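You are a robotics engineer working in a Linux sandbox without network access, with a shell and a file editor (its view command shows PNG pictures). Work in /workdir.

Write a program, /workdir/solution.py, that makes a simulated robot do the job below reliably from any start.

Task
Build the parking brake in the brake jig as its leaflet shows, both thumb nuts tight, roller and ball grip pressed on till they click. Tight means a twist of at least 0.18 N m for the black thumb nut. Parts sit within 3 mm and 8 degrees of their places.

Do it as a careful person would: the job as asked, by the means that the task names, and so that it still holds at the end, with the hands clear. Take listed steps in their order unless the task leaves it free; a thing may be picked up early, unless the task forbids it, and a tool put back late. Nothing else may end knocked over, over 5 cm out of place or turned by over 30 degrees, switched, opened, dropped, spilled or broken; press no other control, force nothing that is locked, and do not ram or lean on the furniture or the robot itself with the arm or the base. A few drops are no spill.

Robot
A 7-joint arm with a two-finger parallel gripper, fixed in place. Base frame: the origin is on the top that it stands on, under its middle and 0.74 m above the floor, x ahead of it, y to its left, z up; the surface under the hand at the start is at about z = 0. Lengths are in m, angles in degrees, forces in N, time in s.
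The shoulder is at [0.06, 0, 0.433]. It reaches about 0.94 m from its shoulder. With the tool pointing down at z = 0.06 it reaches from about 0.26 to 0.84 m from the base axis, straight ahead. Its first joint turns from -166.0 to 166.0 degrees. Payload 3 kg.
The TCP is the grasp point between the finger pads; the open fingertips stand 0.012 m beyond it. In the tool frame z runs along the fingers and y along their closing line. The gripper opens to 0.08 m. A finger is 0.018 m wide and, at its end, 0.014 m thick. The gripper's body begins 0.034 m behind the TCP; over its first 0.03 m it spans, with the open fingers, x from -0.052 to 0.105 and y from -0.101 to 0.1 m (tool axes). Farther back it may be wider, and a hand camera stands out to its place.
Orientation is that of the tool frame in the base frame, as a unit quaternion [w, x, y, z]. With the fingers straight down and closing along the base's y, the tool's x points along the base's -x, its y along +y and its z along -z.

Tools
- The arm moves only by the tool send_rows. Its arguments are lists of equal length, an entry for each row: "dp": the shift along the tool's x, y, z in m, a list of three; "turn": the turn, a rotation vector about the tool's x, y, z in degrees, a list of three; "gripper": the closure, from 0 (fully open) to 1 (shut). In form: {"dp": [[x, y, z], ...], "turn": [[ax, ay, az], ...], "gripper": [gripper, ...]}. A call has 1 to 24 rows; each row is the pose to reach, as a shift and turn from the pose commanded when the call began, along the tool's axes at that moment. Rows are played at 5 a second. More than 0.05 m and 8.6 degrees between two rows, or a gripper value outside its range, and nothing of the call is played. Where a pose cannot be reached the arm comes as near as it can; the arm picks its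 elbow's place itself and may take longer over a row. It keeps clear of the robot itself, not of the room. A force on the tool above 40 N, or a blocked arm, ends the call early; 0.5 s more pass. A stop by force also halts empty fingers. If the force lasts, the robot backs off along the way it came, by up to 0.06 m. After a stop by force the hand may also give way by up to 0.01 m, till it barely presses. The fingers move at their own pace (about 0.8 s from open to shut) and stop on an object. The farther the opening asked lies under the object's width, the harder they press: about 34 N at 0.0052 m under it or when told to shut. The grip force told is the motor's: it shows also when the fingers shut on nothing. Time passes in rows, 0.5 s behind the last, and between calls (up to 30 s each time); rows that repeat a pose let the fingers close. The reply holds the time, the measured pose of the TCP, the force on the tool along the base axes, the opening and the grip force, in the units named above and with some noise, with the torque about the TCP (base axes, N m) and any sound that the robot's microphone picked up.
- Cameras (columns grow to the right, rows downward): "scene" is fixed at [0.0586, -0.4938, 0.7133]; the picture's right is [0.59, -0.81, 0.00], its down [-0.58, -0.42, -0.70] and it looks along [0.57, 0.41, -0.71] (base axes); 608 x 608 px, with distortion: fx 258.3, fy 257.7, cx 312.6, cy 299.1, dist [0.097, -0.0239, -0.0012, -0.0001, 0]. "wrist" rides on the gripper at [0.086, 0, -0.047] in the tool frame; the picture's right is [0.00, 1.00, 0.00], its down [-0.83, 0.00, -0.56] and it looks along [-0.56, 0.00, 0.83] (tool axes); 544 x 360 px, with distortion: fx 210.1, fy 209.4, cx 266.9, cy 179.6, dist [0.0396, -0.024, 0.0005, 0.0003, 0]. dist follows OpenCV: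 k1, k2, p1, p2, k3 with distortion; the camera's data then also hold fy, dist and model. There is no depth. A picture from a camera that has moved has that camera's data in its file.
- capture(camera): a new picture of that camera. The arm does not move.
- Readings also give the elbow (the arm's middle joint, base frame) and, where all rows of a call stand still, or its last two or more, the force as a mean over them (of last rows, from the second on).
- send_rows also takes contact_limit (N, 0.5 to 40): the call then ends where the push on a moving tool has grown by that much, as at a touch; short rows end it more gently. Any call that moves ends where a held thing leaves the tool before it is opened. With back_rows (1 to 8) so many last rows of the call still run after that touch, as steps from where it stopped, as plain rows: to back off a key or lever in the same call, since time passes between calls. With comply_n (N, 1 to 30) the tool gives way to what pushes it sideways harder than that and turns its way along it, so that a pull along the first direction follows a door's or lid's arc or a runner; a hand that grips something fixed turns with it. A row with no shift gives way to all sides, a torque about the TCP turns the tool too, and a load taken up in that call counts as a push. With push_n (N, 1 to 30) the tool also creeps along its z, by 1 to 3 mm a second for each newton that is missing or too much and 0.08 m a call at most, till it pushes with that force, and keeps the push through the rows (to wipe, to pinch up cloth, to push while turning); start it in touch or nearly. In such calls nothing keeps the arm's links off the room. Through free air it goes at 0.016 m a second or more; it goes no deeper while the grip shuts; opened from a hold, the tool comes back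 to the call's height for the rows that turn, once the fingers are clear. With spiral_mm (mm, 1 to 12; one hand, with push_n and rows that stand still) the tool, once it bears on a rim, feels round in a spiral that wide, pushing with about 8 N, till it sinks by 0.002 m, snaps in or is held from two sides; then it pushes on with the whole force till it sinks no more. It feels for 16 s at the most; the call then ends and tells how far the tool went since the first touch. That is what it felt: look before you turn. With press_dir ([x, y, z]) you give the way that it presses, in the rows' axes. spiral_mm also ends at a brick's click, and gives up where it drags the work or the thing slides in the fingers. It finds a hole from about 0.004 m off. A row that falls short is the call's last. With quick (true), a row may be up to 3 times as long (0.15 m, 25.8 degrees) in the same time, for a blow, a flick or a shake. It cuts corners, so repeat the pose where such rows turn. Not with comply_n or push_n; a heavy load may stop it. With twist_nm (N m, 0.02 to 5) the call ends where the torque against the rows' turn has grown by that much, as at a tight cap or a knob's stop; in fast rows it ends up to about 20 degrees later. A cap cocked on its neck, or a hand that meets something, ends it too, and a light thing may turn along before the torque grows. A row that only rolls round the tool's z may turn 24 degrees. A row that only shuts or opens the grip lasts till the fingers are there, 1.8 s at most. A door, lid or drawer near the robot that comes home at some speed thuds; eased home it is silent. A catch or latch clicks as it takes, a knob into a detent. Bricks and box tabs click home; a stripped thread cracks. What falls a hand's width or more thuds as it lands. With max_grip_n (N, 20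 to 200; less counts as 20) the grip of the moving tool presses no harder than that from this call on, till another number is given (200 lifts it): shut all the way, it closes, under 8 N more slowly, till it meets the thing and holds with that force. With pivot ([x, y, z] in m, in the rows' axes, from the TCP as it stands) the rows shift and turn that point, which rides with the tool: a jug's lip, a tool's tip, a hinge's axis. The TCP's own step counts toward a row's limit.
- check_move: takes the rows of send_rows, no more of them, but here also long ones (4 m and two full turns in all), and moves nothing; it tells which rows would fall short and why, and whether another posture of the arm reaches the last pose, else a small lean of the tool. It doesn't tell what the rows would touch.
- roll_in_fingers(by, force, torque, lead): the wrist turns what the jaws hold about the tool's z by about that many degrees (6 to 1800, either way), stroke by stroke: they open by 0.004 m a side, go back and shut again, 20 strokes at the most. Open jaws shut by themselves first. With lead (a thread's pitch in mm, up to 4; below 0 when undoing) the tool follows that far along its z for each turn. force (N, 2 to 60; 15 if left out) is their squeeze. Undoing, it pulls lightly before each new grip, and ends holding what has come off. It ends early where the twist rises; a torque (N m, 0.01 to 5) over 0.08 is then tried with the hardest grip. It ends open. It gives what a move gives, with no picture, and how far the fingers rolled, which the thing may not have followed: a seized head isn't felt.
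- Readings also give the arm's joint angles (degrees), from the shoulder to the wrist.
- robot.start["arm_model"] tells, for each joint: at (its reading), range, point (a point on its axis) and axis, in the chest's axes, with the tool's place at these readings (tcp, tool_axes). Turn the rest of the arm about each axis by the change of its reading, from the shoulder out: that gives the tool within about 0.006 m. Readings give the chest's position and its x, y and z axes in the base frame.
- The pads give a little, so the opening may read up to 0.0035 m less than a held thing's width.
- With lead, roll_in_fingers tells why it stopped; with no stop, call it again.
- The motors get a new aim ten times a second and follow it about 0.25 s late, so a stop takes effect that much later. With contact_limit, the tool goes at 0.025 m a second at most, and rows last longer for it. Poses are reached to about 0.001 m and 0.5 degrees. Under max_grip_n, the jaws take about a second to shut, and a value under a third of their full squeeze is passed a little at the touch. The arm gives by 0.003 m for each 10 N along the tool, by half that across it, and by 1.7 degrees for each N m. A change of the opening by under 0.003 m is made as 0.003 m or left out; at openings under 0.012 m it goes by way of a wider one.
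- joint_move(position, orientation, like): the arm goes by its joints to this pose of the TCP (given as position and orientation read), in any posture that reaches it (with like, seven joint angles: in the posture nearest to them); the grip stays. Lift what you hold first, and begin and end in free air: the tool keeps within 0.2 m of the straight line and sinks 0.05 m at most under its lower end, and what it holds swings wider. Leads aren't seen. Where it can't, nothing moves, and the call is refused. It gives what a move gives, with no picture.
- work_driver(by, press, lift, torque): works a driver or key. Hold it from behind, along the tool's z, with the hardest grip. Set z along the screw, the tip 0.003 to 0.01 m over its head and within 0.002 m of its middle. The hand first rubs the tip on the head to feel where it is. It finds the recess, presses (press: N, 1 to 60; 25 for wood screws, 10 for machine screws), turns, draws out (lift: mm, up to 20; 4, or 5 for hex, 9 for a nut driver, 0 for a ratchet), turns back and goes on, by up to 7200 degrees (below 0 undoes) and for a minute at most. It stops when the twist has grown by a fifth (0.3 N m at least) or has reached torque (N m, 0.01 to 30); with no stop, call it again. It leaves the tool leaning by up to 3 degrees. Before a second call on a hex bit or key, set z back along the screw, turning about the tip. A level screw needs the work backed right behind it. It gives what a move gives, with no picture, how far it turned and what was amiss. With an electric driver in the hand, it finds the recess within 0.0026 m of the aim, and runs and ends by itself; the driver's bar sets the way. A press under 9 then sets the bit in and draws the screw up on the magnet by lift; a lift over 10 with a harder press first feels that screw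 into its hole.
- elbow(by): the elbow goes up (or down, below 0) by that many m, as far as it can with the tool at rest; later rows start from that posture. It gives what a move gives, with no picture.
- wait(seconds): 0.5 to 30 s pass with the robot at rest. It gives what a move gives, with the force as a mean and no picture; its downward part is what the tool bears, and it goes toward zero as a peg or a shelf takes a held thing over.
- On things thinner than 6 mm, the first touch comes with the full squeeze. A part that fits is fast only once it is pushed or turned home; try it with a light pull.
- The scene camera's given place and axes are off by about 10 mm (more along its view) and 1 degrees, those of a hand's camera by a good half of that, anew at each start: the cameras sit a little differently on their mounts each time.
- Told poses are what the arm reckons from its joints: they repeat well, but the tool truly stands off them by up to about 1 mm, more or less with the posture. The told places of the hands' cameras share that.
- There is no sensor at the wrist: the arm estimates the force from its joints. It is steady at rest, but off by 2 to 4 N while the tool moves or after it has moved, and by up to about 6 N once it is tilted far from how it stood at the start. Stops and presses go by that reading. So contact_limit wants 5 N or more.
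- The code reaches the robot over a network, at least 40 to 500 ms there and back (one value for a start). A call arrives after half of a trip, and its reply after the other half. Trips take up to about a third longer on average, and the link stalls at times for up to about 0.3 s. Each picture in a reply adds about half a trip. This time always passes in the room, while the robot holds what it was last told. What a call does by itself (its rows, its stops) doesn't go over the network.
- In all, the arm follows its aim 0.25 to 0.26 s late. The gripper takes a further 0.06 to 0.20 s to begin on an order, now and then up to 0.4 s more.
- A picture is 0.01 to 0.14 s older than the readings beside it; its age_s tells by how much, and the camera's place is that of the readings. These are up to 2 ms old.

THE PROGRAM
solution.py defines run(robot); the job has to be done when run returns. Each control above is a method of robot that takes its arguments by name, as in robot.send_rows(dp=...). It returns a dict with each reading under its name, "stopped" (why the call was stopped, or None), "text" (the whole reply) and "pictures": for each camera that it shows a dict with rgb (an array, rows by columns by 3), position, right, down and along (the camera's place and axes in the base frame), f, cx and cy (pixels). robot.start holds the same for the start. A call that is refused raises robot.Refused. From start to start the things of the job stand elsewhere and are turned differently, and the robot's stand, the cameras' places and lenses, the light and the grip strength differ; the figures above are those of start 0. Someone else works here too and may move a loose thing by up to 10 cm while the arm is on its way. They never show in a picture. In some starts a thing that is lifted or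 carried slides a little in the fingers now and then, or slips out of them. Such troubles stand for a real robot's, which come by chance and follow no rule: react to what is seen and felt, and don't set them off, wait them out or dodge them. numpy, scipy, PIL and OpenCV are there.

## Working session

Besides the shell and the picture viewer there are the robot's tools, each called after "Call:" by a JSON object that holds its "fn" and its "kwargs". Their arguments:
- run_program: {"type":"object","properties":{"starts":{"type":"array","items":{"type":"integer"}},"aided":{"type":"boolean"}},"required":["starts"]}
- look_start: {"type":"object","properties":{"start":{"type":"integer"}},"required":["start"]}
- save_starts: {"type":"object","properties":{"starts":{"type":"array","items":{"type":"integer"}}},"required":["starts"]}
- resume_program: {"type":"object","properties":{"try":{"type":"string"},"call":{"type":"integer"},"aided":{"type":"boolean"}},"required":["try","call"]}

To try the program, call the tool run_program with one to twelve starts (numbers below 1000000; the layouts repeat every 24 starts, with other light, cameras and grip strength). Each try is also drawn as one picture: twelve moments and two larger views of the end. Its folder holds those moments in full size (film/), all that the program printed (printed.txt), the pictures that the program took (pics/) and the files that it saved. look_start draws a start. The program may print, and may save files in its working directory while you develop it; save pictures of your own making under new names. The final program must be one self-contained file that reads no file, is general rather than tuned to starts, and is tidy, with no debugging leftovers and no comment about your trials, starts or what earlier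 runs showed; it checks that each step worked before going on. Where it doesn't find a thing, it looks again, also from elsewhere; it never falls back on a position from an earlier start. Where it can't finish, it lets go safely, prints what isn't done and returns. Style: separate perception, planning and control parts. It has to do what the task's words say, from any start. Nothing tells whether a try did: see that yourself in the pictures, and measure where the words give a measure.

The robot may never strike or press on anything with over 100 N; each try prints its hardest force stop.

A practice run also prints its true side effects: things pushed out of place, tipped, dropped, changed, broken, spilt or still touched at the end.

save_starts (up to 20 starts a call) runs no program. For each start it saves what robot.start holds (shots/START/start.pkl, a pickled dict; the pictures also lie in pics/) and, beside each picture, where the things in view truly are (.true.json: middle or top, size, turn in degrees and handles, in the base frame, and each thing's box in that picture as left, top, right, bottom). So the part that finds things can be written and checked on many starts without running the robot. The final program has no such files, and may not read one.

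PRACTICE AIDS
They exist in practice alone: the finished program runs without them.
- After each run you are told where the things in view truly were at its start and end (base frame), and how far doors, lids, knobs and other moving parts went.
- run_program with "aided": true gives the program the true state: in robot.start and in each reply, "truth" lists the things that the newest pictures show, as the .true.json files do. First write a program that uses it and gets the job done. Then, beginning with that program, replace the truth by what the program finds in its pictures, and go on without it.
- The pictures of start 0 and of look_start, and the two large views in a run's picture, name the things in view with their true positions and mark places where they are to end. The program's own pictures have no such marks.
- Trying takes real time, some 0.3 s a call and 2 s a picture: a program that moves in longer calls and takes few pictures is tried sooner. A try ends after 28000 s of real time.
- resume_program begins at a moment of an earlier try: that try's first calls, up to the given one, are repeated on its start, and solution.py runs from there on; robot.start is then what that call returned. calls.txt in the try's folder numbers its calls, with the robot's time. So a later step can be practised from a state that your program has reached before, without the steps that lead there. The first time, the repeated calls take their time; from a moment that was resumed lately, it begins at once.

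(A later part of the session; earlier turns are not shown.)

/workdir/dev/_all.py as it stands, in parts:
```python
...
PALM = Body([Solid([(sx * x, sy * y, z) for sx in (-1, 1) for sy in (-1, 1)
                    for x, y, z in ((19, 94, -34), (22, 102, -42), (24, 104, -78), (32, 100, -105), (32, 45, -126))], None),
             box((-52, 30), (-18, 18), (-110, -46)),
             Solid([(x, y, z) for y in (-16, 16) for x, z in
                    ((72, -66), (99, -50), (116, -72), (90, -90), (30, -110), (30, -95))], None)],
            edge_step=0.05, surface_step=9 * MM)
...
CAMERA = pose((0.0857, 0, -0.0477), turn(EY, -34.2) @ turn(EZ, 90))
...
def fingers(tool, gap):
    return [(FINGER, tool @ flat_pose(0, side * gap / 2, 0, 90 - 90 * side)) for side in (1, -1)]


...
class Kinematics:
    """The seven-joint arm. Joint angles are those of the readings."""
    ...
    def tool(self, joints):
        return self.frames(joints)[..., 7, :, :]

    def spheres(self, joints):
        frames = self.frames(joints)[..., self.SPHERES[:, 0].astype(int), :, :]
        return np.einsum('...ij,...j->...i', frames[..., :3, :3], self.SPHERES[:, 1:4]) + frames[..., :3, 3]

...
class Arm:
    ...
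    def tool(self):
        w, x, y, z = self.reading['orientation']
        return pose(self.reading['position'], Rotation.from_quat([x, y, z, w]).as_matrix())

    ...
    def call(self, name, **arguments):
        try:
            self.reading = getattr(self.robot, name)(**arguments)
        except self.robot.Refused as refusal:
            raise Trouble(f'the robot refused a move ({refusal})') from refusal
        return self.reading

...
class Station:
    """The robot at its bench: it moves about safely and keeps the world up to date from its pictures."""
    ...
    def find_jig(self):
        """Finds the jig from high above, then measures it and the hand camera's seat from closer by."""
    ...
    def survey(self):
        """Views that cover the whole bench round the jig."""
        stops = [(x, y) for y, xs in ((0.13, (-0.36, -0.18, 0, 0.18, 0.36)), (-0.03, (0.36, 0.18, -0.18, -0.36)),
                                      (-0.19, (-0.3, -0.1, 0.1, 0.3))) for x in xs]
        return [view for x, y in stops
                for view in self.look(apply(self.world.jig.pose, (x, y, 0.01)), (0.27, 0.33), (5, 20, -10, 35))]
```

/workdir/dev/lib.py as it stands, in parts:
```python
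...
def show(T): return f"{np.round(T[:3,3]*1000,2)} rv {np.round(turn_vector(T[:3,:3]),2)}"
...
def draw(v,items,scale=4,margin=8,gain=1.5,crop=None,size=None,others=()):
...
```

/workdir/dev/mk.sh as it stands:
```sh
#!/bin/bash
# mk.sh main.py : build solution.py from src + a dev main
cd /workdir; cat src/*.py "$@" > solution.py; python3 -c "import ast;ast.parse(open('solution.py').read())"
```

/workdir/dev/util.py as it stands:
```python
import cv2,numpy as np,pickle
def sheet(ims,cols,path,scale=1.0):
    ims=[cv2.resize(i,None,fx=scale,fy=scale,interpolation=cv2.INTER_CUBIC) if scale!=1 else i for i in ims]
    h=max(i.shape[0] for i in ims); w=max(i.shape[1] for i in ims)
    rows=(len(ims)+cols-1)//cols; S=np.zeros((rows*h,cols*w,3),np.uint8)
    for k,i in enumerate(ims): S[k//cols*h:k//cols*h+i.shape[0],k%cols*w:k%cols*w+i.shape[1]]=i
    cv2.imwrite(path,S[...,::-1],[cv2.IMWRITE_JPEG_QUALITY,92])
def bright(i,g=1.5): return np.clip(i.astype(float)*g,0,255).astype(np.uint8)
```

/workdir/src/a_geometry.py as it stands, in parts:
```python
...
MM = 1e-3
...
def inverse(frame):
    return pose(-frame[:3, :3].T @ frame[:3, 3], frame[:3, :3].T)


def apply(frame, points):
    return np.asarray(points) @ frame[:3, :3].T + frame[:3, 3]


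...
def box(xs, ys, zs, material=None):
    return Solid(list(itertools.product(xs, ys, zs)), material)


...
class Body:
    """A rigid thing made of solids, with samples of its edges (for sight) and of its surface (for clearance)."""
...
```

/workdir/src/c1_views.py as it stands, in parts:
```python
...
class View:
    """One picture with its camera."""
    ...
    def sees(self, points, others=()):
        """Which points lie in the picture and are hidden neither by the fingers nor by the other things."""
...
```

Call:
{"fn": "run_program", "kwargs": {"starts": [48,49,50,51,52,53,54,55,56,57,58,59], "aided": true}}

```text
start 48: the program ran to its end; ended at 108 s after 71 calls; force stops 0; side effects: none; picture: runs/011_start48/film.png
truly, at the start (base frame, m): studded brake mount middle [0.484, 0.183, 0.035], turned -57.0 degrees; flanged bronze bush middle [0.389, 0.17, 0.007], turned 21.0 degrees; white nylon collar middle [0.207, -0.09, 0.024], turned -134.0 degrees; flanged bronze bush middle [0.404, 0.047, 0.021], turned -63.0 degrees; white nylon collar middle [0.246, -0.128, 0.024], turned -134.0 degrees; long blue brake lever middle [0.621, -0.039, 0.018], turned 77.0 degrees; silver shoe arm middle [0.513, 0.039, 0.033], turned -166.0 degrees; orange toggle link middle [0.136, -0.16, 0.022], turned -134.0 degrees; grey brake cover middle [0.186, -0.209, 0.021], turned -134.0 degrees; black thumb nut middle [0.351, -0.091, 0.022], turned 147.0 degrees; black thumb nut middle [0.108, -0.291, 0.008], turned 74.0 degrees; red ball grip middle [0.405, -0.202, 0.015], turned -130.0 degrees; fluted shoe roller middle [0.328, -0.009, 0.025], turned -125.0 degrees; first brake kitting board middle [0.549, 0.099, 0.012], turned -140.0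 degrees
truly, at the end (base frame, m): studded brake mount middle [0.484, 0.183, 0.035], turned -57.0 degrees; flanged bronze bush middle [0.389, 0.17, 0.007], turned 21.0 degrees; white nylon collar middle [0.207, -0.09, 0.024], turned -134.0 degrees; flanged bronze bush middle [0.404, 0.047, 0.021], turned -63.0 degrees; white nylon collar middle [0.246, -0.128, 0.024], turned -134.0 degrees; long blue brake lever middle [0.621, -0.039, 0.018], turned 77.0 degrees; silver shoe arm middle [0.513, 0.039, 0.033], turned -166.0 degrees; orange toggle link middle [0.136, -0.16, 0.022], turned -134.0 degrees; grey brake cover middle [0.186, -0.209, 0.021], turned -134.0 degrees; black thumb nut middle [0.351, -0.091, 0.022], turned 147.0 degrees; black thumb nut middle [0.108, -0.291, 0.008], turned 74.0 degrees; red ball grip middle [0.405, -0.202, 0.015], turned -130.0 degrees; fluted shoe roller middle [0.328, -0.009, 0.025], turned -125.0 degrees; studded fork leg middle [-0.047, -0.366, 0.05], turned -135.0 degrees; gold axle spacer middle [0.028, -0.389, 0.022], turned -135.0 degrees; second brake kitting board middle [0.221, -0.202, 0.012], turned -134.0 degrees
7 20 2.2

start 49: the program ran to its end; ended at 101 s after 69 calls; force stops 0; side effects: none; picture: runs/011_start49/film.png
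truly, at the start (base frame, m): studded brake mount middle [0.568, 0.365, 0.035], turned 30.0 degrees; flanged bronze bush middle [0.469, 0.202, 0.017], turned -137.0 degrees; white nylon collar middle [0.243, -0.051, 0.024], turned -135.0 degrees; flanged bronze bush middle [0.466, 0.334, 0.017], turned 12.0 degrees; white nylon collar middle [0.282, -0.09, 0.024], turned -135.0 degrees; long blue brake lever middle [0.546, 0.112, 0.018], turned -51.0 degrees; silver shoe arm middle [0.612, 0.229, 0.04], turned 50.0 degrees; orange toggle link middle [0.171, -0.12, 0.022], turned -135.0 degrees; grey brake cover middle [0.221, -0.17, 0.021], turned -135.0 degrees; black thumb nut middle [0.171, -0.255, 0.008], turned 150.0 degrees; black thumb nut middle [0.333, -0.196, 0.018], turned -122.0 degrees; red ball grip middle [0.112, -0.266, 0.015], turned 12.0 degrees; fluted shoe roller middle [0.384, -0.011, 0.025], turned -76.0 degrees; brake leaflet middle [0.61, -0.208, 0.133], turned -137.0 degrees; second brake kitting board middle [0.256, -0.163, 0.012], turned -135.0 degrees
truly, at the end (base frame, m): white nylon collar middle [0.282, -0.09, 0.024], turned -135.0 degrees; long blue brake lever middle [0.546, 0.112, 0.018], turned -51.0 degrees; orange toggle link middle [0.171, -0.12, 0.022], turned -135.0 degrees; grey brake cover middle [0.221, -0.17, 0.021], turned -135.0 degrees; black thumb nut middle [0.171, -0.255, 0.008], turned 150.0 degrees; black thumb nut middle [0.333, -0.196, 0.018], turned -122.0 degrees; red ball grip middle [0.112, -0.266, 0.015], turned 12.0 degrees; fluted shoe roller middle [0.384, -0.011, 0.025], turned -76.0 degrees; second brake kitting board middle [0.256, -0.163, 0.012], turned -135.0 degrees; gold axle spacer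 middle [0.064, -0.354, 0.022], turned -135.0 degrees; studded fork leg middle [-0.011, -0.331, 0.05], turned -135.0 degrees; blue-sealed bearing middle [0.113, -0.403, 0.022], turned -135.0 degrees; gold axle spacer middle [0.025, -0.392, 0.022], turned -135.0 degrees; blue-sealed bearing middle [0.074, -0.442, 0.022], turned -135.0 degrees; wide caster kitting board middle [0.007, -0.41, 0.012], turned -135.0 degrees; silver thumb nut middle [0.024, -0.444, 0.026], turned -135.0 degrees
7 20 1.9

start 50: the program ran to its end; ended at 90 s after 66 calls; force stops 0; side effects: none; picture: runs/011_start50/film.png
truly, at the start (base frame, m): studded brake mount middle [0.264, 0.155, 0.03], turned 172.0 degrees; flanged bronze bush middle [0.524, -0.152, 0.021], turned 175.0 degrees; white nylon collar middle [0.495, -0.273, 0.024], turned -77.0 degrees; flanged bronze bush middle [0.582, -0.097, 0.021], turned 38.0 degrees; white nylon collar middle [0.548, -0.261, 0.024], turned -77.0 degrees; long blue brake lever middle [0.406, -0.103, 0.026], turned 90.0 degrees; silver shoe arm middle [0.37, 0.214, 0.04], turned 147.0 degrees; orange toggle link middle [0.516, -0.371, 0.022], turned -77.0 degrees; grey brake cover middle [0.584, -0.355, 0.021], turned -77.0 degrees; black thumb nut middle [0.488, -0.039, 0.022], turned 26.0 degrees; black thumb nut middle [0.79, -0.114, 0.008], turned -69.0 degrees; red ball grip middle [0.668, -0.259, 0.025], turned -30.0 degrees; fluted shoe roller middle [0.596, -0.283, 0.021], turned 116.0 degrees; brake leaflet middle [0.696, 0.14, 0.133], turned -44.0 degrees; first brake kitting board middle [0.365, 0.085, 0.012], turned -38.0 degrees
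truly, at the end (base frame, m): studded brake mount middle [0.264, 0.155, 0.03], turned 172.0 degrees; flanged bronze bush middle [0.524, -0.152, 0.021], turned 175.0 degrees; white nylon collar middle [0.495, -0.273, 0.024], turned -77.0 degrees; flanged bronze bush middle [0.582, -0.097, 0.021], turned 38.0 degrees; white nylon collar middle [0.548, -0.261, 0.024], turned -77.0 degrees; long blue brake lever middle [0.406, -0.103, 0.026], turned 90.0 degrees; silver shoe arm middle [0.37, 0.214, 0.04], turned 147.0 degrees; orange toggle link middle [0.516, -0.371, 0.022], turned -77.0 degrees; grey brake cover middle [0.584, -0.355, 0.021], turned -77.0 degrees; black thumb nut middle [0.488, -0.039, 0.022], turned 26.0 degrees; black thumb nut middle [0.79, -0.114, 0.008], turned -69.0 degrees; red ball grip middle [0.668, -0.259, 0.025], turned -30.0 degrees; fluted shoe roller middle [0.596, -0.283, 0.021], turned 116.0 degrees; second brake kitting board middle [0.596, -0.321, 0.012], turned -77.0 degrees; gold axle spacer middle [0.849, -0.431, 0.022], turned -45.0 degrees; studded fork leg middle [0.826, -0.506, 0.05], turned -45.0 degrees
7 20 1.9

start 51: the program ran to its end; ended at 76 s after 60 calls; force stops 0; side effects: none; picture: runs/011_start51/film.png
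truly, at the start (base frame, m): studded brake mount middle [0.219, 0.279, 0.035], turned -85.0 degrees; flanged bronze bush middle [0.494, 0.191, 0.021], turned -90.0 degrees; white nylon collar middle [0.645, 0.155, 0.024], turned 5.0 degrees; flanged bronze bush middle [0.418, 0.243, 0.021], turned 18.0 degrees; white nylon collar middle [0.641, 0.21, 0.024], turned 5.0 degrees; long blue brake lever middle [0.333, 0.324, 0.022], turned 100.0 degrees; silver shoe arm middle [0.352, 0.051, 0.01], turned -178.0 degrees; orange toggle link middle [0.745, 0.162, 0.022], turned 5.0 degrees; grey brake cover middle [0.739, 0.232, 0.021], turned 5.0 degrees; black thumb nut middle [0.404, 0.423, 0.008], turned -15.0 degrees; black thumb nut middle [0.789, 0.292, 0.018], turned 92.0 degrees; red ball grip middle [0.5, 0.247, 0.029], turned 148.0 degrees; fluted shoe roller middle [0.661, 0.266, 0.021], turned 16.0 degrees; brake leaflet middle [0.477, 0.586, 0.133], turned -4.0 degrees; first brake kitting board middle [0.257, 0.198, 0.012], turned 7.0 degrees
truly, at the end (base frame, m): studded brake mount middle [0.219, 0.279, 0.035], turned -85.0 degrees; flanged bronze bush middle [0.494, 0.191, 0.021], turned -90.0 degrees; white nylon collar middle [0.645, 0.155, 0.024], turned 5.0 degrees; flanged bronze bush middle [0.418, 0.243, 0.021], turned 18.0 degrees; white nylon collar middle [0.641, 0.21, 0.024], turned 5.0 degrees; long blue brake lever middle [0.333, 0.324, 0.022], turned 100.0 degrees; silver shoe arm middle [0.352, 0.051, 0.01], turned -178.0 degrees; orange toggle link middle [0.745, 0.162, 0.022], turned 5.0 degrees; grey brake cover middle [0.739, 0.232, 0.021], turned 5.0 degrees; black thumb nut middle [0.404, 0.423, 0.008], turned -15.0 degrees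; black thumb nut middle [0.789, 0.292, 0.018], turned 92.0 degrees; red ball grip middle [0.5, 0.247, 0.029], turned 148.0 degrees; fluted shoe roller middle [0.661, 0.266, 0.021], turned 16.0 degrees; second brake kitting board middle [0.707, 0.249, 0.012], turned 5.0 degrees; studded fork leg middle [0.992, 0.176, 0.05], turned 0.0 degrees; blue-sealed bearing middle [0.955, 0.315, 0.022], turned 0.0 degrees
7 20 2.0

start 52: the program ran to its end; ended at 82 s after 67 calls; force stops 0; side effects: none; picture: runs/011_start52/film.png
truly, at the start (base frame, m): studded brake mount middle [0.666, 0.244, 0.032], turned 83.0 degrees; flanged bronze bush middle [0.629, 0.141, 0.017], turned -123.0 degrees; white nylon collar middle [0.235, -0.058, 0.024], turned -135.0 degrees; flanged bronze bush middle [0.444, 0.246, 0.007], turned -9.0 degrees; white nylon collar middle [0.274, -0.097, 0.024], turned -135.0 degrees; long blue brake lever middle [0.448, -0.103, 0.012], turned -132.0 degrees; silver shoe arm middle [0.537, -0.039, 0.031], turned -65.0 degrees; orange toggle link middle [0.163, -0.127, 0.022], turned -135.0 degrees; grey brake cover middle [0.212, -0.177, 0.021], turned -135.0 degrees; black thumb nut middle [0.12, -0.212, 0.008], turned 168.0 degrees; black thumb nut middle [0.394, -0.055, 0.022], turned 78.0 degrees; red ball grip middle [0.288, -0.257, 0.025], turned -150.0 degrees; fluted shoe roller middle [0.388, -0.278, 0.011], turned 105.0 degrees; first brake kitting board middle [0.624, 0.108, 0.012], turned -143.0 degrees
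truly, at the end (base frame, m): studded brake mount middle [0.666, 0.244, 0.032], turned 83.0 degrees; flanged bronze bush middle [0.629, 0.141, 0.017], turned -123.0 degrees; white nylon collar middle [0.274, -0.097, 0.024], turned -135.0 degrees; long blue brake lever middle [0.448, -0.103, 0.012], turned -132.0 degrees; silver shoe arm middle [0.537, -0.039, 0.031], turned -65.0 degrees; orange toggle link middle [0.163, -0.127, 0.022], turned -135.0 degrees; grey brake cover middle [0.212, -0.177, 0.021], turned -135.0 degrees; black thumb nut middle [0.12, -0.212, 0.008], turned 168.0 degrees; red ball grip middle [0.288, -0.257, 0.025], turned -150.0 degrees; fluted shoe roller middle [0.388, -0.278, 0.011], turned 105.0 degrees; second brake kitting board middle [0.247, -0.17, 0.012], turned -135.0 degrees; gold axle spacer middle [0.064, -0.354, 0.022], turned -135.0 degrees; studded fork leg middle [-0.011, -0.331, 0.05], turned -135.0 degrees; blue-sealed bearing middle [0.113, -0.403, 0.022], turned -135.0 degrees; gold axle spacer middle [0.025, -0.392, 0.022], turned -135.0 degrees; blue-sealed bearing middle [0.074, -0.442, 0.022], turned -135.0 degrees
7 20 1.8

start 53: the program ran to its end; ended at 94 s after 69 calls; force stops 0; side effects: none; picture: runs/011_start53/film.png
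truly, at the start (base frame, m): studded brake mount middle [0.269, 0.283, 0.033], turned 146.0 degrees; flanged bronze bush middle [0.202, -0.127, 0.021], turned 3.0 degrees; white nylon collar middle [0.144, -0.277, 0.024], turned -108.0 degrees; flanged bronze bush middle [0.3, 0.084, 0.017], turned 69.0 degrees; white nylon collar middle [0.196, -0.294, 0.024], turned -108.0 degrees; long blue brake lever middle [0.415, 0.012, 0.012], turned -162.0 degrees; silver shoe arm middle [0.259, -0.095, 0.037], turned 65.0 degrees; orange toggle link middle [0.111, -0.372, 0.022], turned -108.0 degrees; grey brake cover middle [0.178, -0.393, 0.021], turned -108.0 degrees; black thumb nut middle [0.393, -0.466, 0.008], turned -35.0 degrees; black thumb nut middle [0.441, -0.331, 0.008], turned -80.0 degrees; red ball grip middle [0.237, -0.357, 0.025], turned 137.0 degrees; fluted shoe roller middle [0.421, -0.093, 0.011], turned -115.0 degrees; second brake kitting board middle [0.206, -0.371, 0.012], turned -108.0 degrees; blue-sealed bearing middle [0.365, -0.605, 0.022], turned -90.0 degrees; brake leaflet middle [0.64, -0.126, 0.133], turned -84.0 degrees
truly, at the end (base frame, m): studded brake mount middle [0.269, 0.283, 0.033], turned 146.0 degrees; flanged bronze bush middle [0.202, -0.127, 0.021], turned 3.0 degrees; white nylon collar middle [0.144, -0.277, 0.024], turned -108.0 degrees; flanged bronze bush middle [0.3, 0.084, 0.017], turned 69.0 degrees; white nylon collar middle [0.196, -0.294, 0.024], turned -108.0 degrees; long blue brake lever middle [0.415, 0.012, 0.012], turned -162.0 degrees; silver shoe arm middle [0.259, -0.095, 0.037], turned 65.0 degrees; orange toggle link middle [0.111, -0.372, 0.022], turned -108.0 degrees; grey brake cover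 middle [0.178, -0.393, 0.021], turned -108.0 degrees; black thumb nut middle [0.393, -0.466, 0.008], turned -35.0 degrees; black thumb nut middle [0.441, -0.331, 0.008], turned -80.0 degrees; red ball grip middle [0.237, -0.357, 0.025], turned 137.0 degrees; fluted shoe roller middle [0.421, -0.093, 0.011], turned -115.0 degrees; second brake kitting board middle [0.206, -0.371, 0.012], turned -108.0 degrees; studded fork leg middle [0.226, -0.642, 0.05], turned -90.0 degrees; wide caster kitting board middle [0.295, -0.685, 0.012], turned -90.0 degrees
7 20 2.2

start 54: the program ran to its end; ended at 96 s after 61 calls; force stops 0; side effects: none; picture: runs/011_start54/film.png
truly, at the start (base frame, m): studded brake mount middle [0.242, 0.087, 0.025], turned -35.0 degrees; flanged bronze bush middle [0.307, 0.378, 0.007], turned 66.0 degrees; white nylon collar middle [0.546, 0.205, 0.024], turned 0.0 degrees; flanged bronze bush middle [0.445, 0.241, 0.021], turned -39.0 degrees; white nylon collar middle [0.546, 0.26, 0.024], turned 0.0 degrees; long blue brake lever middle [0.112, 0.359, 0.026], turned 76.0 degrees; silver shoe arm middle [0.276, 0.453, 0.023], turned -16.0 degrees; orange toggle link middle [0.646, 0.203, 0.022], turned 0.0 degrees; grey brake cover middle [0.646, 0.273, 0.021], turned 0.0 degrees; black thumb nut middle [0.772, 0.344, 0.008], turned 29.0 degrees; black thumb nut middle [0.399, 0.409, 0.008], turned 38.0 degrees; red ball grip middle [0.456, 0.457, 0.015], turned -69.0 degrees; fluted shoe roller middle [0.351, 0.306, 0.025], turned -129.0 degrees; first brake kitting board middle [0.195, 0.295, 0.012], turned 0.0 degrees; brake leaflet middle [0.344, 0.634, 0.133], turned -7.0 degrees
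truly, at the end (base frame, m): studded brake mount middle [0.242, 0.087, 0.025], turned -35.0 degrees; flanged bronze bush middle [0.307, 0.378, 0.007], turned 66.0 degrees; white nylon collar middle [0.546, 0.205, 0.024], turned 0.0 degrees; flanged bronze bush middle [0.445, 0.241, 0.021], turned -39.0 degrees; white nylon collar middle [0.546, 0.26, 0.024], turned 0.0 degrees; long blue brake lever middle [0.112, 0.359, 0.026], turned 76.0 degrees; silver shoe arm middle [0.276, 0.453, 0.023], turned -16.0 degrees; orange toggle link middle [0.646, 0.203, 0.022], turned 0.0 degrees; grey brake cover middle [0.646, 0.273, 0.021], turned 0.0 degrees; black thumb nut middle [0.772, 0.344, 0.008], turned 29.0 degrees; black thumb nut middle [0.399, 0.409, 0.008], turned 38.0 degrees; red ball grip middle [0.456, 0.457, 0.015], turned -69.0 degrees; fluted shoe roller middle [0.351, 0.306, 0.025], turned -129.0 degrees; studded fork leg middle [0.942, 0.226, 0.05], turned 0.0 degrees; gold axle spacer middle [0.905, 0.295, 0.022], turned 0.0 degrees; second brake kitting board middle [0.616, 0.293, 0.012], turned 0.0 degrees
7 20 2.0

start 55: the program ran to its end; ended at 94 s after 62 calls; force stops 0; side effects: none; picture: runs/011_start55/film.png
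truly, at the start (base frame, m): studded brake mount middle [0.097, 0.372, 0.025], turned -25.0 degrees; flanged bronze bush middle [0.417, 0.57, 0.007], turned 111.0 degrees; white nylon collar middle [0.197, 0.147, 0.024], turned -88.0 degrees; flanged bronze bush middle [0.453, 0.484, 0.007], turned -109.0 degrees; white nylon collar middle [0.252, 0.149, 0.024], turned -88.0 degrees; long blue brake lever middle [0.336, 0.545, 0.03], turned 70.0 degrees; silver shoe arm middle [0.268, 0.375, 0.037], turned -59.0 degrees; orange toggle link middle [0.199, 0.047, 0.022], turned -88.0 degrees; grey brake cover middle [0.269, 0.05, 0.021], turned -88.0 degrees; black thumb nut middle [0.328, -0.029, 0.013], turned -175.0 degrees; black thumb nut middle [0.482, 0.377, 0.008], turned -177.0 degrees; red ball grip middle [0.309, -0.093, 0.015], turned 21.0 degrees; fluted shoe roller middle [0.326, 0.239, 0.025], turned 105.0 degrees; brake leaflet middle [0.617, 0.318, 0.133], turned -92.0 degrees; first brake kitting board middle [0.29, 0.515, 0.012], turned -88.0 degrees; second brake kitting board middle [0.288, 0.081, 0.012], turned -88.0 degrees
truly, at the end (base frame, m): studded brake mount middle [0.097, 0.372, 0.025], turned -25.0 degrees; flanged bronze bush middle [0.417, 0.57, 0.007], turned 111.0 degrees; white nylon collar middle [0.197, 0.147, 0.024], turned -88.0 degrees; flanged bronze bush middle [0.453, 0.484, 0.007], turned -109.0 degrees; white nylon collar middle [0.252, 0.149, 0.024], turned -88.0 degrees; long blue brake lever middle [0.336, 0.545, 0.03], turned 70.0 degrees; silver shoe arm middle [0.268, 0.375, 0.037], turned -59.0 degrees; orange toggle link middle [0.199, 0.047, 0.022], turned -88.0 degrees; grey brake cover middle [0.269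, 0.05, 0.021], turned -88.0 degrees; black thumb nut middle [0.328, -0.029, 0.013], turned -175.0 degrees; black thumb nut middle [0.482, 0.377, 0.008], turned -177.0 degrees; red ball grip middle [0.309, -0.093, 0.015], turned 21.0 degrees; fluted shoe roller middle [0.326, 0.239, 0.025], turned 105.0 degrees; second brake kitting board middle [0.288, 0.081, 0.012], turned -88.0 degrees; gold axle spacer middle [0.295, -0.205, 0.022], turned -90.0 degrees; studded fork leg middle [0.226, -0.242, 0.05], turned -90.0 degrees
7 20 2.5

start 56: the program ran to its end; ended at 84 s after 61 calls; force stops 0; side effects: none; picture: runs/011_start56/film.png
truly, at the start (base frame, m): studded brake mount middle [0.482, 0.299, 0.025], turned -145.0 degrees; flanged bronze bush middle [0.35, 0.215, 0.007], turned -137.0 degrees; white nylon collar middle [0.67, -0.054, 0.024], turned 12.0 degrees; flanged bronze bush middle [0.318, 0.01, 0.007], turned -59.0 degrees; white nylon collar middle [0.658, 0.0, 0.024], turned 12.0 degrees; long blue brake lever middle [0.249, 0.326, 0.012], turned -164.0 degrees; silver shoe arm middle [0.358, 0.084, 0.036], turned 50.0 degrees; orange toggle link middle [0.768, -0.036, 0.022], turned 12.0 degrees; grey brake cover middle [0.753, 0.033, 0.021], turned 12.0 degrees; black thumb nut middle [0.48, 0.134, 0.022], turned 7.0 degrees; black thumb nut middle [0.579, 0.263, 0.008], turned 15.0 degrees; red ball grip middle [0.836, 0.103, 0.017], turned 163.0 degrees; fluted shoe roller middle [0.411, 0.153, 0.025], turned 172.0 degrees; brake leaflet middle [0.446, 0.496, 0.133], turned -5.0 degrees; first brake kitting board middle [0.245, 0.145, 0.012], turned 0.0 degrees
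truly, at the end (base frame, m): studded brake mount middle [0.482, 0.299, 0.025], turned -145.0 degrees; flanged bronze bush middle [0.35, 0.215, 0.007], turned -137.0 degrees; white nylon collar middle [0.67, -0.054, 0.024], turned 12.0 degrees; flanged bronze bush middle [0.318, 0.01, 0.007], turned -59.0 degrees; white nylon collar middle [0.658, 0.0, 0.024], turned 12.0 degrees; long blue brake lever middle [0.249, 0.326, 0.012], turned -164.0 degrees; silver shoe arm middle [0.358, 0.084, 0.036], turned 50.0 degrees; orange toggle link middle [0.768, -0.036, 0.022], turned 12.0 degrees; grey brake cover middle [0.753, 0.033, 0.021], turned 12.0 degrees; black thumb nut middle [0.48, 0.134, 0.022], turned 7.0 degrees; black thumb nut middle [0.579, 0.263, 0.008], turned 15.0 degrees; red ball grip middle [0.836, 0.103, 0.017], turned 163.0 degrees; fluted shoe roller middle [0.411, 0.153, 0.025], turned 172.0 degrees; second brake kitting board middle [0.72, 0.046, 0.012], turned 12.0 degrees; studded fork leg middle [0.992, 0.076, 0.05], turned 0.0 degrees; gold axle spacer middle [0.955, 0.145, 0.022], turned 0.0 degrees
7 20 1.8

start 57: the program crashed; ended at 40 s after 28 calls; force stops 1, the hardest at 40 N; side effects: none; picture: runs/011_start57/film.png
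truly, at the start (base frame, m): studded brake mount middle [0.092, 0.51, 0.025], turned 18.0 degrees; flanged bronze bush middle [0.366, 0.478, 0.017], turned -107.0 degrees; white nylon collar middle [0.172, 0.064, 0.024], turned -82.0 degrees; flanged bronze bush middle [0.249, 0.259, 0.021], turned 74.0 degrees; white nylon collar middle [0.226, 0.072, 0.024], turned -82.0 degrees; long blue brake lever middle [0.459, 0.504, 0.017], turned -57.0 degrees; silver shoe arm middle [0.299, 0.358, 0.037], turned 108.0 degrees; orange toggle link middle [0.184, -0.035, 0.022], turned -82.0 degrees; grey brake cover middle [0.254, -0.025, 0.021], turned -82.0 degrees; black thumb nut middle [0.451, 0.265, 0.008], turned 51.0 degrees; black thumb nut middle [0.321, 0.233, 0.022], turned -178.0 degrees; red ball grip middle [0.313, 0.099, 0.025], turned -76.0 degrees; fluted shoe roller middle [0.122, 0.312, 0.011], turned 15.0 degrees; first brake kitting board middle [0.304, 0.534, 0.012], turned -93.0 degrees
truly, at the end (base frame, m): studded brake mount middle [0.092, 0.51, 0.025], turned 18.0 degrees; flanged bronze bush middle [0.366, 0.478, 0.017], turned -107.0 degrees; white nylon collar middle [0.172, 0.064, 0.024], turned -82.0 degrees; flanged bronze bush middle [0.249, 0.259, 0.021], turned 74.0 degrees; white nylon collar middle [0.226, 0.072, 0.024], turned -82.0 degrees; long blue brake lever middle [0.459, 0.504, 0.017], turned -57.0 degrees; silver shoe arm middle [0.299, 0.358, 0.037], turned 108.0 degrees; orange toggle link middle [0.184, -0.035, 0.022], turned -82.0 degrees; grey brake cover middle [0.254, -0.025, 0.021], turned -82.0 degrees; black thumb nut middle [0.451, 0.265, 0.008], turned 51.0 degrees; black thumb nut middle [0.321, 0.233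, 0.022], turned -178.0 degrees; red ball grip middle [0.313, 0.099, 0.025], turned -76.0 degrees; fluted shoe roller middle [0.122, 0.312, 0.011], turned 15.0 degrees; first brake kitting board middle [0.304, 0.534, 0.012], turned -93.0 degrees; brake leaflet middle [0.648, 0.334, 0.133], turned -85.0 degrees
Traceback (most recent call last):
  File "solution.py", line 1112, in run
    v=S.find_jig(); n=len(v); v+=S.survey()
                                 ~~~~~~~~^^
  File "solution.py", line 1104, in survey
    for view in self.look(apply(self.world.jig.pose, (x, y, 0.01)), (0.27, 0.33), (5, 20, -10, 35))]
                ~~~~~~~~~^^^^^^^^^^^^^^^^^^^^^^^^^^^^^^^^^^^^^^^^^^^^^^^^^^^^^^^^^^^^^^^^^^^^^^^^^^
  File "solution.py", line 1077, in look
    if self.go(joints[best], room):
       ~~~~~~~^^^^^^^^^^^^^^^^^^^^
  File "solution.py", line 1050, in go
    self.arm.swing(self.pilot.kinematics.tool(posture), posture)
    ~~~~~~~~~~~~~~^^^^^^^^^^^^^^^^^^^^^^^^^^^^^^^^^^^^^^^^^^^^^^
  File "solution.py", line 1023, in swing
    raise Trouble('the arm was stopped on its way')
<run_path>.Trouble: the arm was stopped on its way

start 58: the program ran to its end; ended at 84 s after 71 calls; force stops 0; side effects: none; picture: runs/011_start58/film.png
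truly, at the start (base frame, m): studded brake mount middle [0.44, 0.321, 0.031], turned -36.0 degrees; flanged bronze bush middle [0.398, -0.023, 0.021], turned 102.0 degrees; white nylon collar middle [0.185, -0.08, 0.024], turned -129.0 degrees; flanged bronze bush middle [0.445, -0.174, 0.007], turned -48.0 degrees; white nylon collar middle [0.227, -0.115, 0.024], turned -129.0 degrees; long blue brake lever middle [0.523, 0.12, 0.022], turned -42.0 degrees; silver shoe arm middle [0.381, 0.112, 0.027], turned -49.0 degrees; orange toggle link middle [0.12, -0.157, 0.022], turned -129.0 degrees; grey brake cover middle [0.175, -0.201, 0.021], turned -129.0 degrees; black thumb nut middle [0.287, 0.075, 0.008], turned -59.0 degrees; black thumb nut middle [0.348, -0.007, 0.022], turned -113.0 degrees; red ball grip middle [0.189, -0.343, 0.015], turned -61.0 degrees; fluted shoe roller middle [0.501, -0.165, 0.011], turned -67.0 degrees; first brake kitting board middle [0.461, 0.163, 0.012], turned -143.0 degrees
truly, at the end (base frame, m): studded brake mount middle [0.44, 0.321, 0.031], turned -36.0 degrees; flanged bronze bush middle [0.398, -0.023, 0.021], turned 102.0 degrees; white nylon collar middle [0.185, -0.08, 0.024], turned -129.0 degrees; flanged bronze bush middle [0.445, -0.174, 0.007], turned -48.0 degrees; white nylon collar middle [0.227, -0.115, 0.024], turned -129.0 degrees; long blue brake lever middle [0.523, 0.12, 0.022], turned -42.0 degrees; silver shoe arm middle [0.381, 0.112, 0.027], turned -49.0 degrees; orange toggle link middle [0.12, -0.157, 0.022], turned -129.0 degrees; grey brake cover middle [0.175, -0.201, 0.021], turned -129.0 degrees; black thumb nut middle [0.287, 0.075, 0.008], turned -59.0 degrees; black thumb nut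 middle [0.348, -0.007, 0.022], turned -113.0 degrees; red ball grip middle [0.189, -0.343, 0.015], turned -61.0 degrees; fluted shoe roller middle [0.501, -0.165, 0.011], turned -67.0 degrees; studded fork leg middle [-0.047, -0.366, 0.05], turned -135.0 degrees; gold axle spacer middle [0.028, -0.389, 0.022], turned -135.0 degrees; second brake kitting board middle [0.209, -0.19, 0.012], turned -129.0 degrees
7 20 2.0

start 59: the program ran to its end; ended at 73 s after 62 calls; force stops 0; side effects: none; picture: runs/011_start59/film.png
truly, at the start (base frame, m): studded brake mount middle [0.446, 0.342, 0.025], turned 155.0 degrees; flanged bronze bush middle [0.487, 0.169, 0.021], turned 144.0 degrees; white nylon collar middle [0.575, 0.107, 0.024], turned 0.0 degrees; flanged bronze bush middle [0.377, 0.165, 0.021], turned -80.0 degrees; white nylon collar middle [0.575, 0.162, 0.024], turned 0.0 degrees; long blue brake lever middle [0.211, 0.38, 0.012], turned 120.0 degrees; silver shoe arm middle [0.344, 0.08, 0.033], turned 106.0 degrees; orange toggle link middle [0.675, 0.105, 0.022], turned 0.0 degrees; grey brake cover middle [0.675, 0.175, 0.021], turned 0.0 degrees; black thumb nut middle [0.763, 0.174, 0.008], turned 2.0 degrees; black thumb nut middle [0.671, 0.291, 0.018], turned 119.0 degrees; red ball grip middle [0.62, 0.366, 0.017], turned -167.0 degrees; fluted shoe roller middle [0.451, 0.233, 0.025], turned 12.0 degrees; second brake kitting board middle [0.645, 0.195, 0.012], turned 0.0 degrees; first brake kitting board middle [0.195, 0.195, 0.012], turned 0.0 degrees
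truly, at the end (base frame, m): studded brake mount middle [0.446, 0.342, 0.025], turned 155.0 degrees; flanged bronze bush middle [0.487, 0.169, 0.021], turned 144.0 degrees; white nylon collar middle [0.575, 0.107, 0.024], turned 0.0 degrees; flanged bronze bush middle [0.377, 0.165, 0.021], turned -80.0 degrees; white nylon collar middle [0.575, 0.162, 0.024], turned 0.0 degrees; long blue brake lever middle [0.211, 0.38, 0.012], turned 120.0 degrees; silver shoe arm middle [0.344, 0.08, 0.033], turned 106.0 degrees; orange toggle link middle [0.675, 0.105, 0.022], turned 0.0 degrees; grey brake cover middle [0.675, 0.175, 0.021], turned 0.0 degrees; black thumb nut middle [0.763, 0.174, 0.008], turned 2.0 degrees; black thumb nut middle [0.671, 0.291, 0.018], turned 119.0 degrees; red ball grip middle [0.62, 0.366, 0.017], turned -167.0 degrees; fluted shoe roller middle [0.451, 0.233, 0.025], turned 12.0 degrees; second brake kitting board middle [0.645, 0.195, 0.012], turned 0.0 degrees; studded fork leg middle [0.942, 0.126, 0.05], turned 0.0 degrees; gold axle spacer middle [0.905, 0.195, 0.022], turned 0.0 degrees
7 20 2.0
```

```bash
cd /workdir && tail -8 runs/011_start57/calls.txt | cut -c1-700; ls runs/011_start57 runs/011_start57/film; cat runs/011_start57/printed.txt | head -5
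```

```text
21 32.6 s joint_move
22 33.7 s wait
23 33.8 s capture
24 35.8 s joint_move
25 37.5 s joint_move
26 38.6 s wait
27 38.7 s capture
28 40.3 s joint_move
runs/011_start57:
calls.txt
film
film.png
pics
printed.txt
solution.py

runs/011_start57/film:
00_0s.png
01_7s.png
02_7s.png
03_13s.png
04_18s.png
05_18s.png
06_23s.png
07_23s.png
08_29s.png
09_36s.png
10_36s.png
11_40s.png
Traceback (most recent call last):
```

View /workdir/runs/011_start57/film.png

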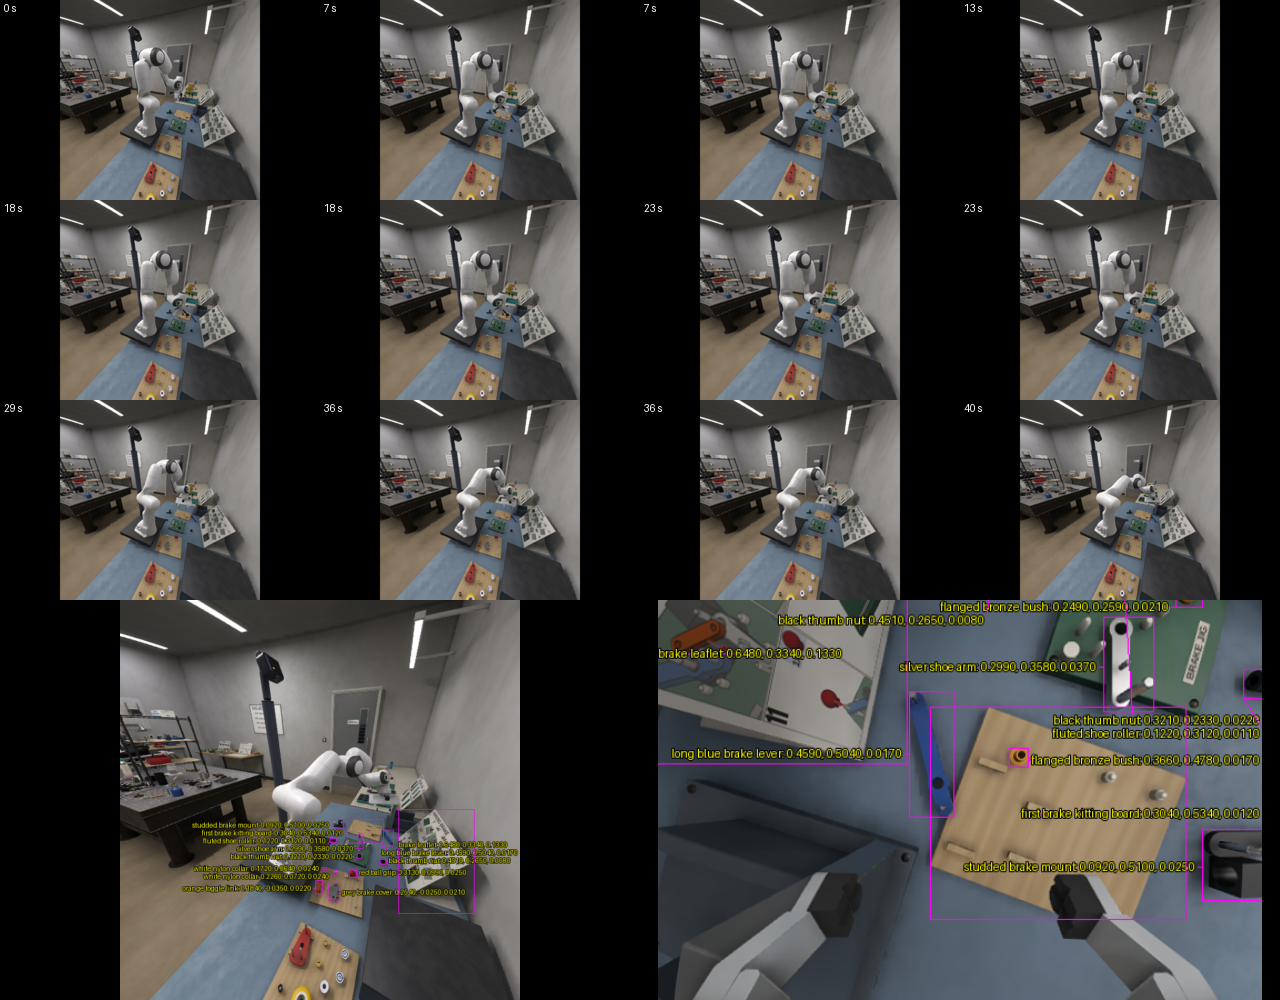

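```bash
cd /workdir && cat > dev/e5.py <<'EOF'

import pickle,time
def run(robot):
    S=Station(robot); call=S.arm.call
    def logged(name,**a):
        q0=S.arm.joints; r=call(name,**a)
        if name=='joint_move':
            print(np.round(q0),'->',np.round(a['like']),'got',np.round(S.arm.joints-a['like'],1),np.round(r['force'],1),r['time'])
            if r['stopped']: print(r['text'])
        return r
    S.arm.call=logged; np.set_printoptions(suppress=True,linewidth=200)
    v=S.find_jig(); v+=S.survey()
EOF
dev/mk.sh dev/e5.py
```

```text
(no output)
```

Call:
{"fn": "run_program", "kwargs": {"starts": [57], "aided": true}}

```text
start 57: the program crashed; ended at 38 s after 26 calls; force stops 1, the hardest at 40 N; side effects: none; picture: runs/012_start57/film.png
truly, at the start (base frame, m): studded brake mount middle [0.092, 0.51, 0.025], turned 18.0 degrees; flanged bronze bush middle [0.366, 0.478, 0.017], turned -107.0 degrees; white nylon collar middle [0.172, 0.064, 0.024], turned -82.0 degrees; flanged bronze bush middle [0.249, 0.259, 0.021], turned 74.0 degrees; white nylon collar middle [0.226, 0.072, 0.024], turned -82.0 degrees; long blue brake lever middle [0.459, 0.504, 0.017], turned -57.0 degrees; silver shoe arm middle [0.299, 0.358, 0.037], turned 108.0 degrees; orange toggle link middle [0.184, -0.035, 0.022], turned -82.0 degrees; grey brake cover middle [0.254, -0.025, 0.021], turned -82.0 degrees; black thumb nut middle [0.451, 0.265, 0.008], turned 51.0 degrees; black thumb nut middle [0.321, 0.233, 0.022], turned -178.0 degrees; red ball grip middle [0.313, 0.099, 0.025], turned -76.0 degrees; fluted shoe roller middle [0.122, 0.312, 0.011], turned 15.0 degrees; first brake kitting board middle [0.304, 0.534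, 0.012], turned -93.0 degrees
truly, at the end (base frame, m): studded brake mount middle [0.092, 0.51, 0.025], turned 18.0 degrees; flanged bronze bush middle [0.366, 0.478, 0.017], turned -107.0 degrees; white nylon collar middle [0.172, 0.064, 0.024], turned -82.0 degrees; flanged bronze bush middle [0.249, 0.259, 0.021], turned 74.0 degrees; white nylon collar middle [0.226, 0.072, 0.024], turned -82.0 degrees; long blue brake lever middle [0.459, 0.504, 0.017], turned -57.0 degrees; silver shoe arm middle [0.299, 0.358, 0.037], turned 108.0 degrees; orange toggle link middle [0.184, -0.035, 0.022], turned -82.0 degrees; grey brake cover middle [0.254, -0.025, 0.021], turned -82.0 degrees; black thumb nut middle [0.451, 0.265, 0.008], turned 51.0 degrees; black thumb nut middle [0.321, 0.233, 0.022], turned -178.0 degrees; red ball grip middle [0.313, 0.099, 0.025], turned -76.0 degrees; fluted shoe roller middle [0.122, 0.312, 0.011], turned 15.0 degrees; first brake kitting board middle [0.304, 0.534, 0.012], turned -93.0 degrees; brake leaflet middle [0.648, 0.334, 0.133], turned -85.0 degrees
. -99.] got [ 2.4  0.1 -2.2  0.2 -0.1 -0.4  0.4] [ 0.2  1.2 -0.6] 17.3
[ 50.   5.  -3. 163.  -4.  11. -99.] -> [ 55.   4.   1. 164.   5.  12.  81.] got [ 3.1  0.1 -2.8  0.1  0.8 -0.4 -0.1] [-0.5 -1.6 -0.3] 23.5
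[ 58.   4.  -2. 164.   5.  11.  81.] -> [ 55.  32.  -1. 122.  -3.  62.  -4.] got [-1.4 -0.   1.4  0.1 -0.7  0.   0.6] [0.9 3.  1.2] 27.6
[ 54.  32.   0. 123.  -4.  62.  -3.] -> [ 68.  22.  -4. 128. -15.  64. -15.] got [-1.6 -0.   1.6 -0.1 -0.8  0.2  0.4] [0.6 1.5 0. ] 29.9
[ 66.  22.  -2. 128. -16.  64. -15.] -> [ 77.  25.  -9. 108. -21.  71. -40.] got [-0.8 -0.1  0.9 -0.  -0.4  0.1  0.2] [-0.9 -1.8 -2.2] 32.9
[ 76.  25.  -8. 108. -21.  71. -39.] -> [ 84.  60. -15.  65. -24.  68. -63.] got [-1.2  0.1  2.  -0.6 -1.8  0.8  0.5] [-1.2 -1.8 -2.3] 34.9
[ 83.  60. -13.  64. -25.  69. -63.] -> [ 66.  57.  -6.  66. -12.  90. -26.] got [  4.9   0.2  -1.5   0.9  -4.4  -7.2 -10. ] [-4.2  1.4  0. ] 37.7
time: 37.7
position: [0.4027, 0.5795, 0.1848]
orientation: [0.167, 0.766, -0.574, 0.236]
force: [-4.2, 1.4, 0.0]
moment: [-0.27, -0.2, 0.31]
finger_gap: 0.0796
gripper_force: 0.1
joint angles: [70.5, 56.9, -7.5, 66.7, -16.0, 82.5, -35.7]
elbow: [0.174, 0.2878, 0.537]
chest position: [-0.0001, -0.0001, 0.4329]
chest axes: [[1.0, -0.0001, 0.0], [0.0001, 1.0, 0.0], [0.0, 0.0, 1.0]]
stops so far: 1, the hardest at 40 N
stopped: the force on the tool passed its limit at 40 N (the readings are from after the stop); the commanded pose is now the measured one
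Traceback (most recent call last):
  File "solution.py", line 1116, in run
    v=S.find_jig(); v+=S.survey()
                       ~~~~~~~~^^
  File "solution.py", line 1104, in survey
    for view in self.look(apply(self.world.jig.pose, (x, y, 0.01)), (0.27, 0.33), (5, 20, -10, 35))]
                ~~~~~~~~~^^^^^^^^^^^^^^^^^^^^^^^^^^^^^^^^^^^^^^^^^^^^^^^^^^^^^^^^^^^^^^^^^^^^^^^^^^
  File "solution.py", line 1077, in look
    if self.go(joints[best], room):
       ~~~~~~~^^^^^^^^^^^^^^^^^^^^
  File "solution.py", line 1050, in go
    self.arm.swing(self.pilot.kinematics.tool(posture), posture)
    ~~~~~~~~~~~~~~^^^^^^^^^^^^^^^^^^^^^^^^^^^^^^^^^^^^^^^^^^^^^^
  File "solution.py", line 1023, in swing
    raise Trouble('the arm was stopped on its way')
<run_path>.Trouble: the arm was stopped on its way
```

```bash
cd /workdir/dev && cat > t5.py <<'EOF'
from lib import *
st=pickle.load(open('/workdir/shots/9/start.pkl','rb')); K=Kinematics(st)
cal=pickle.load(open('cal.pkl','rb')); J=cal[33][1]; print(show(J))
a=np.array([83,60,-13,64,-25,69,-63.]); b=np.array([66,57,-6,66,-12,90,-26.]); q=np.array([70.5,56.9,-7.5,66.7,-16.0,82.5,-35.7])
for n,x in (('a',a),('stop',q),('b',b)):
    T=inverse(J)@K.tool(x); print(n,show(T),'z',T[:3,2],'y',T[:3,1])
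    P=apply(T,PALM.corners)*1000; print(P.min(0),P.max(0), P[P[:,2].argmin()]); S=apply(inverse(J),K.spheres(x))*1000; print(S[S[:,2].argsort()[:3]])
EOF
OMP_NUM_THREADS=1 python3 t5.py; ls ../runs/012_start57/pics; python3 -c "
import cv2
im=cv2.imread('/workdir/runs/012_start57/film/'+sorted(__import__('os').listdir('/workdir/runs/012_start57/film'))[-1]);print(im.shape)
c=im[270:400,310:480]; cv2.imwrite('v/a.png',cv2.resize(c,None,fx=5,fy=5,interpolation=cv2.INTER_CUBIC))"
```

```text
[284.26 280.06   0.06] rv [ -0.01   0.22 -90.  ]
a [-402.29   61.41  189.82] rv [-135.13  -78.12  -44.13] z [ 0.3   0.51 -0.81] y [ 0.87 -0.5   0.  ]
[-532.82  -64.52  196.29] [-317.46  113.86  316.39] [-452.41   10.52  196.29]
[[-500.23   33.34  290.05]
 [-481.85   22.74  290.07]
 [-441.33   -6.06  296.59]]
stop [-300.23  117.42  183.67] rv [-165.31  -23.85  -50.02] z [ 0.53  0.17 -0.83] y [ 0.29 -0.96 -0.01]
[-410.05   -3.75  192.71] [-241.13  212.98  308.75] [-360.93   80.3   192.71]
[[-380.17  143.52  287.62]
 [-386.26  163.84  287.94]
 [-370.2    94.74  293.52]]
b [-260.26  127.01  184.06] rv [-170.54   -1.13  -57.03] z [ 0.6   0.01 -0.8 ] y [ 0.01 -1.    0.  ]
[-368.19   22.22  189.51] [-210.7   230.72  311.37] [-329.69  144.12  189.51]
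[[-335.87  196.86  283.21]
 [-335.59  175.64  283.23]
 [-339.77  126.1   289.67]]
000_scene.json
000_scene.png
000_wrist.json
000_wrist.png
003_wrist.json
003_wrist.png
007_wrist.json
007_wrist.png
011_wrist.json
011_wrist.png
015_wrist.json
015_wrist.png
019_wrist.json
019_wrist.png
023_wrist.json
023_wrist.png
026_wrist.json
026_wrist.png
031_wrist.json
031_wrist.png
(400, 640, 3)
```

View /workdir/dev/v/a.png

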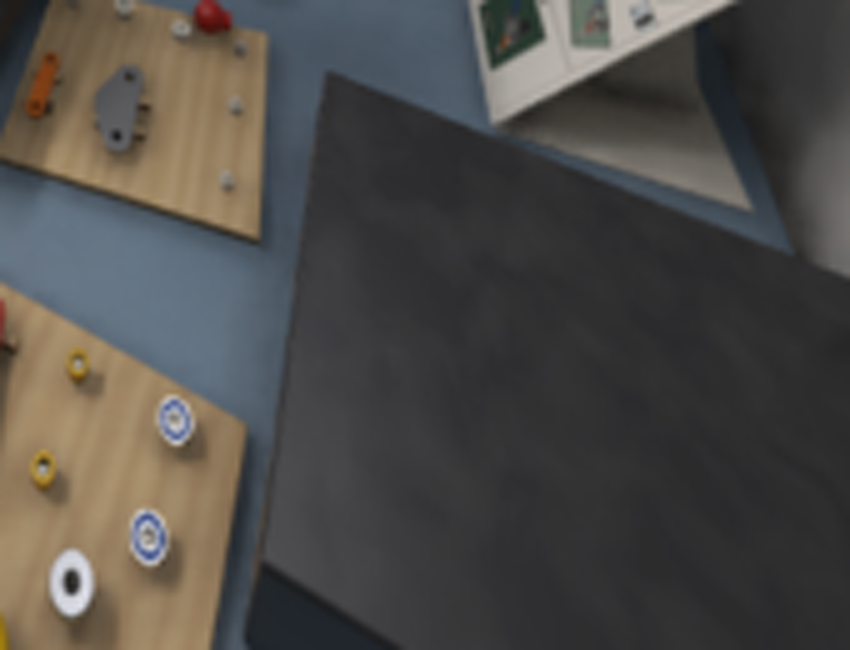

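```bash
cd /workdir/dev && cat >> lib.py <<'EOF'
def survey2(s):
    J,X,b,n,L=pickle.load(open(sorted(glob.glob(f'/workdir/runs/*_start{s}/log.pkl'))[-1],'rb'))
    vs=[View(l['pic'],b,X) for l in L]
    for v in vs: v.hand=fingers(v.told@inverse(CAMERA),.08)
    return J,vs,n,L
EOF
cat > t6.py <<'EOF'
from lib import *
F=Body([box((-547, -333), (158, 432), (0, 14)),box((-525, -362), (180, 215), (0, 173)), box((-525, -362), (215, 410), (0, 125))],edge_step=.003,surface_step=.05)
c=[]
for s in (48,49,51,53,54,55,56,58,59):
    J,vs,n,L=survey2(s)
    for k,v in enumerate(vs):
        P=apply(J,np.array([[-440,195,170],[-440,195,230],[-440,300,100],[-380,195,20]])*MM)
        if v.sees(P).all(): c.append((np.linalg.norm(v.eye-P[0]),s,k,v,J))
c.sort(key=lambda x:x[0]); print([(round(x[0],2),x[1],x[2]) for x in c])
ims=[draw(x[3],[(F,x[4])],scale=1.2,crop=(0,0,544,360),gain=1.6) for x in c[:4]]
cv2.imwrite('v/a.png',np.vstack([np.hstack(ims[:2]),np.hstack(ims[2:4])])[...,::-1])
EOF
OMP_NUM_THREADS=1 python3 t6.py
```

```text
[(np.float64(0.2), 53, 7), (np.float64(0.44), 53, 0)]Traceback (most recent call last):
  File "/workdir/dev/t6.py", line 11, in <module>
    cv2.imwrite('v/a.png',np.vstack([np.hstack(ims[:2]),np.hstack(ims[2:4])])[...,::-1])
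                                                        ~~~~~~~~~^^^^^^^^^^
    return _nx.concatenate(arrs, 1, dtype=dtype, casting=casting)
           ~~~~~~~~~~~~~~~^^^^^^^^^^^^^^^^^^^^^^^^^^^^^^^^^^^^^^^
ValueError: need at least one array to concatenate
```

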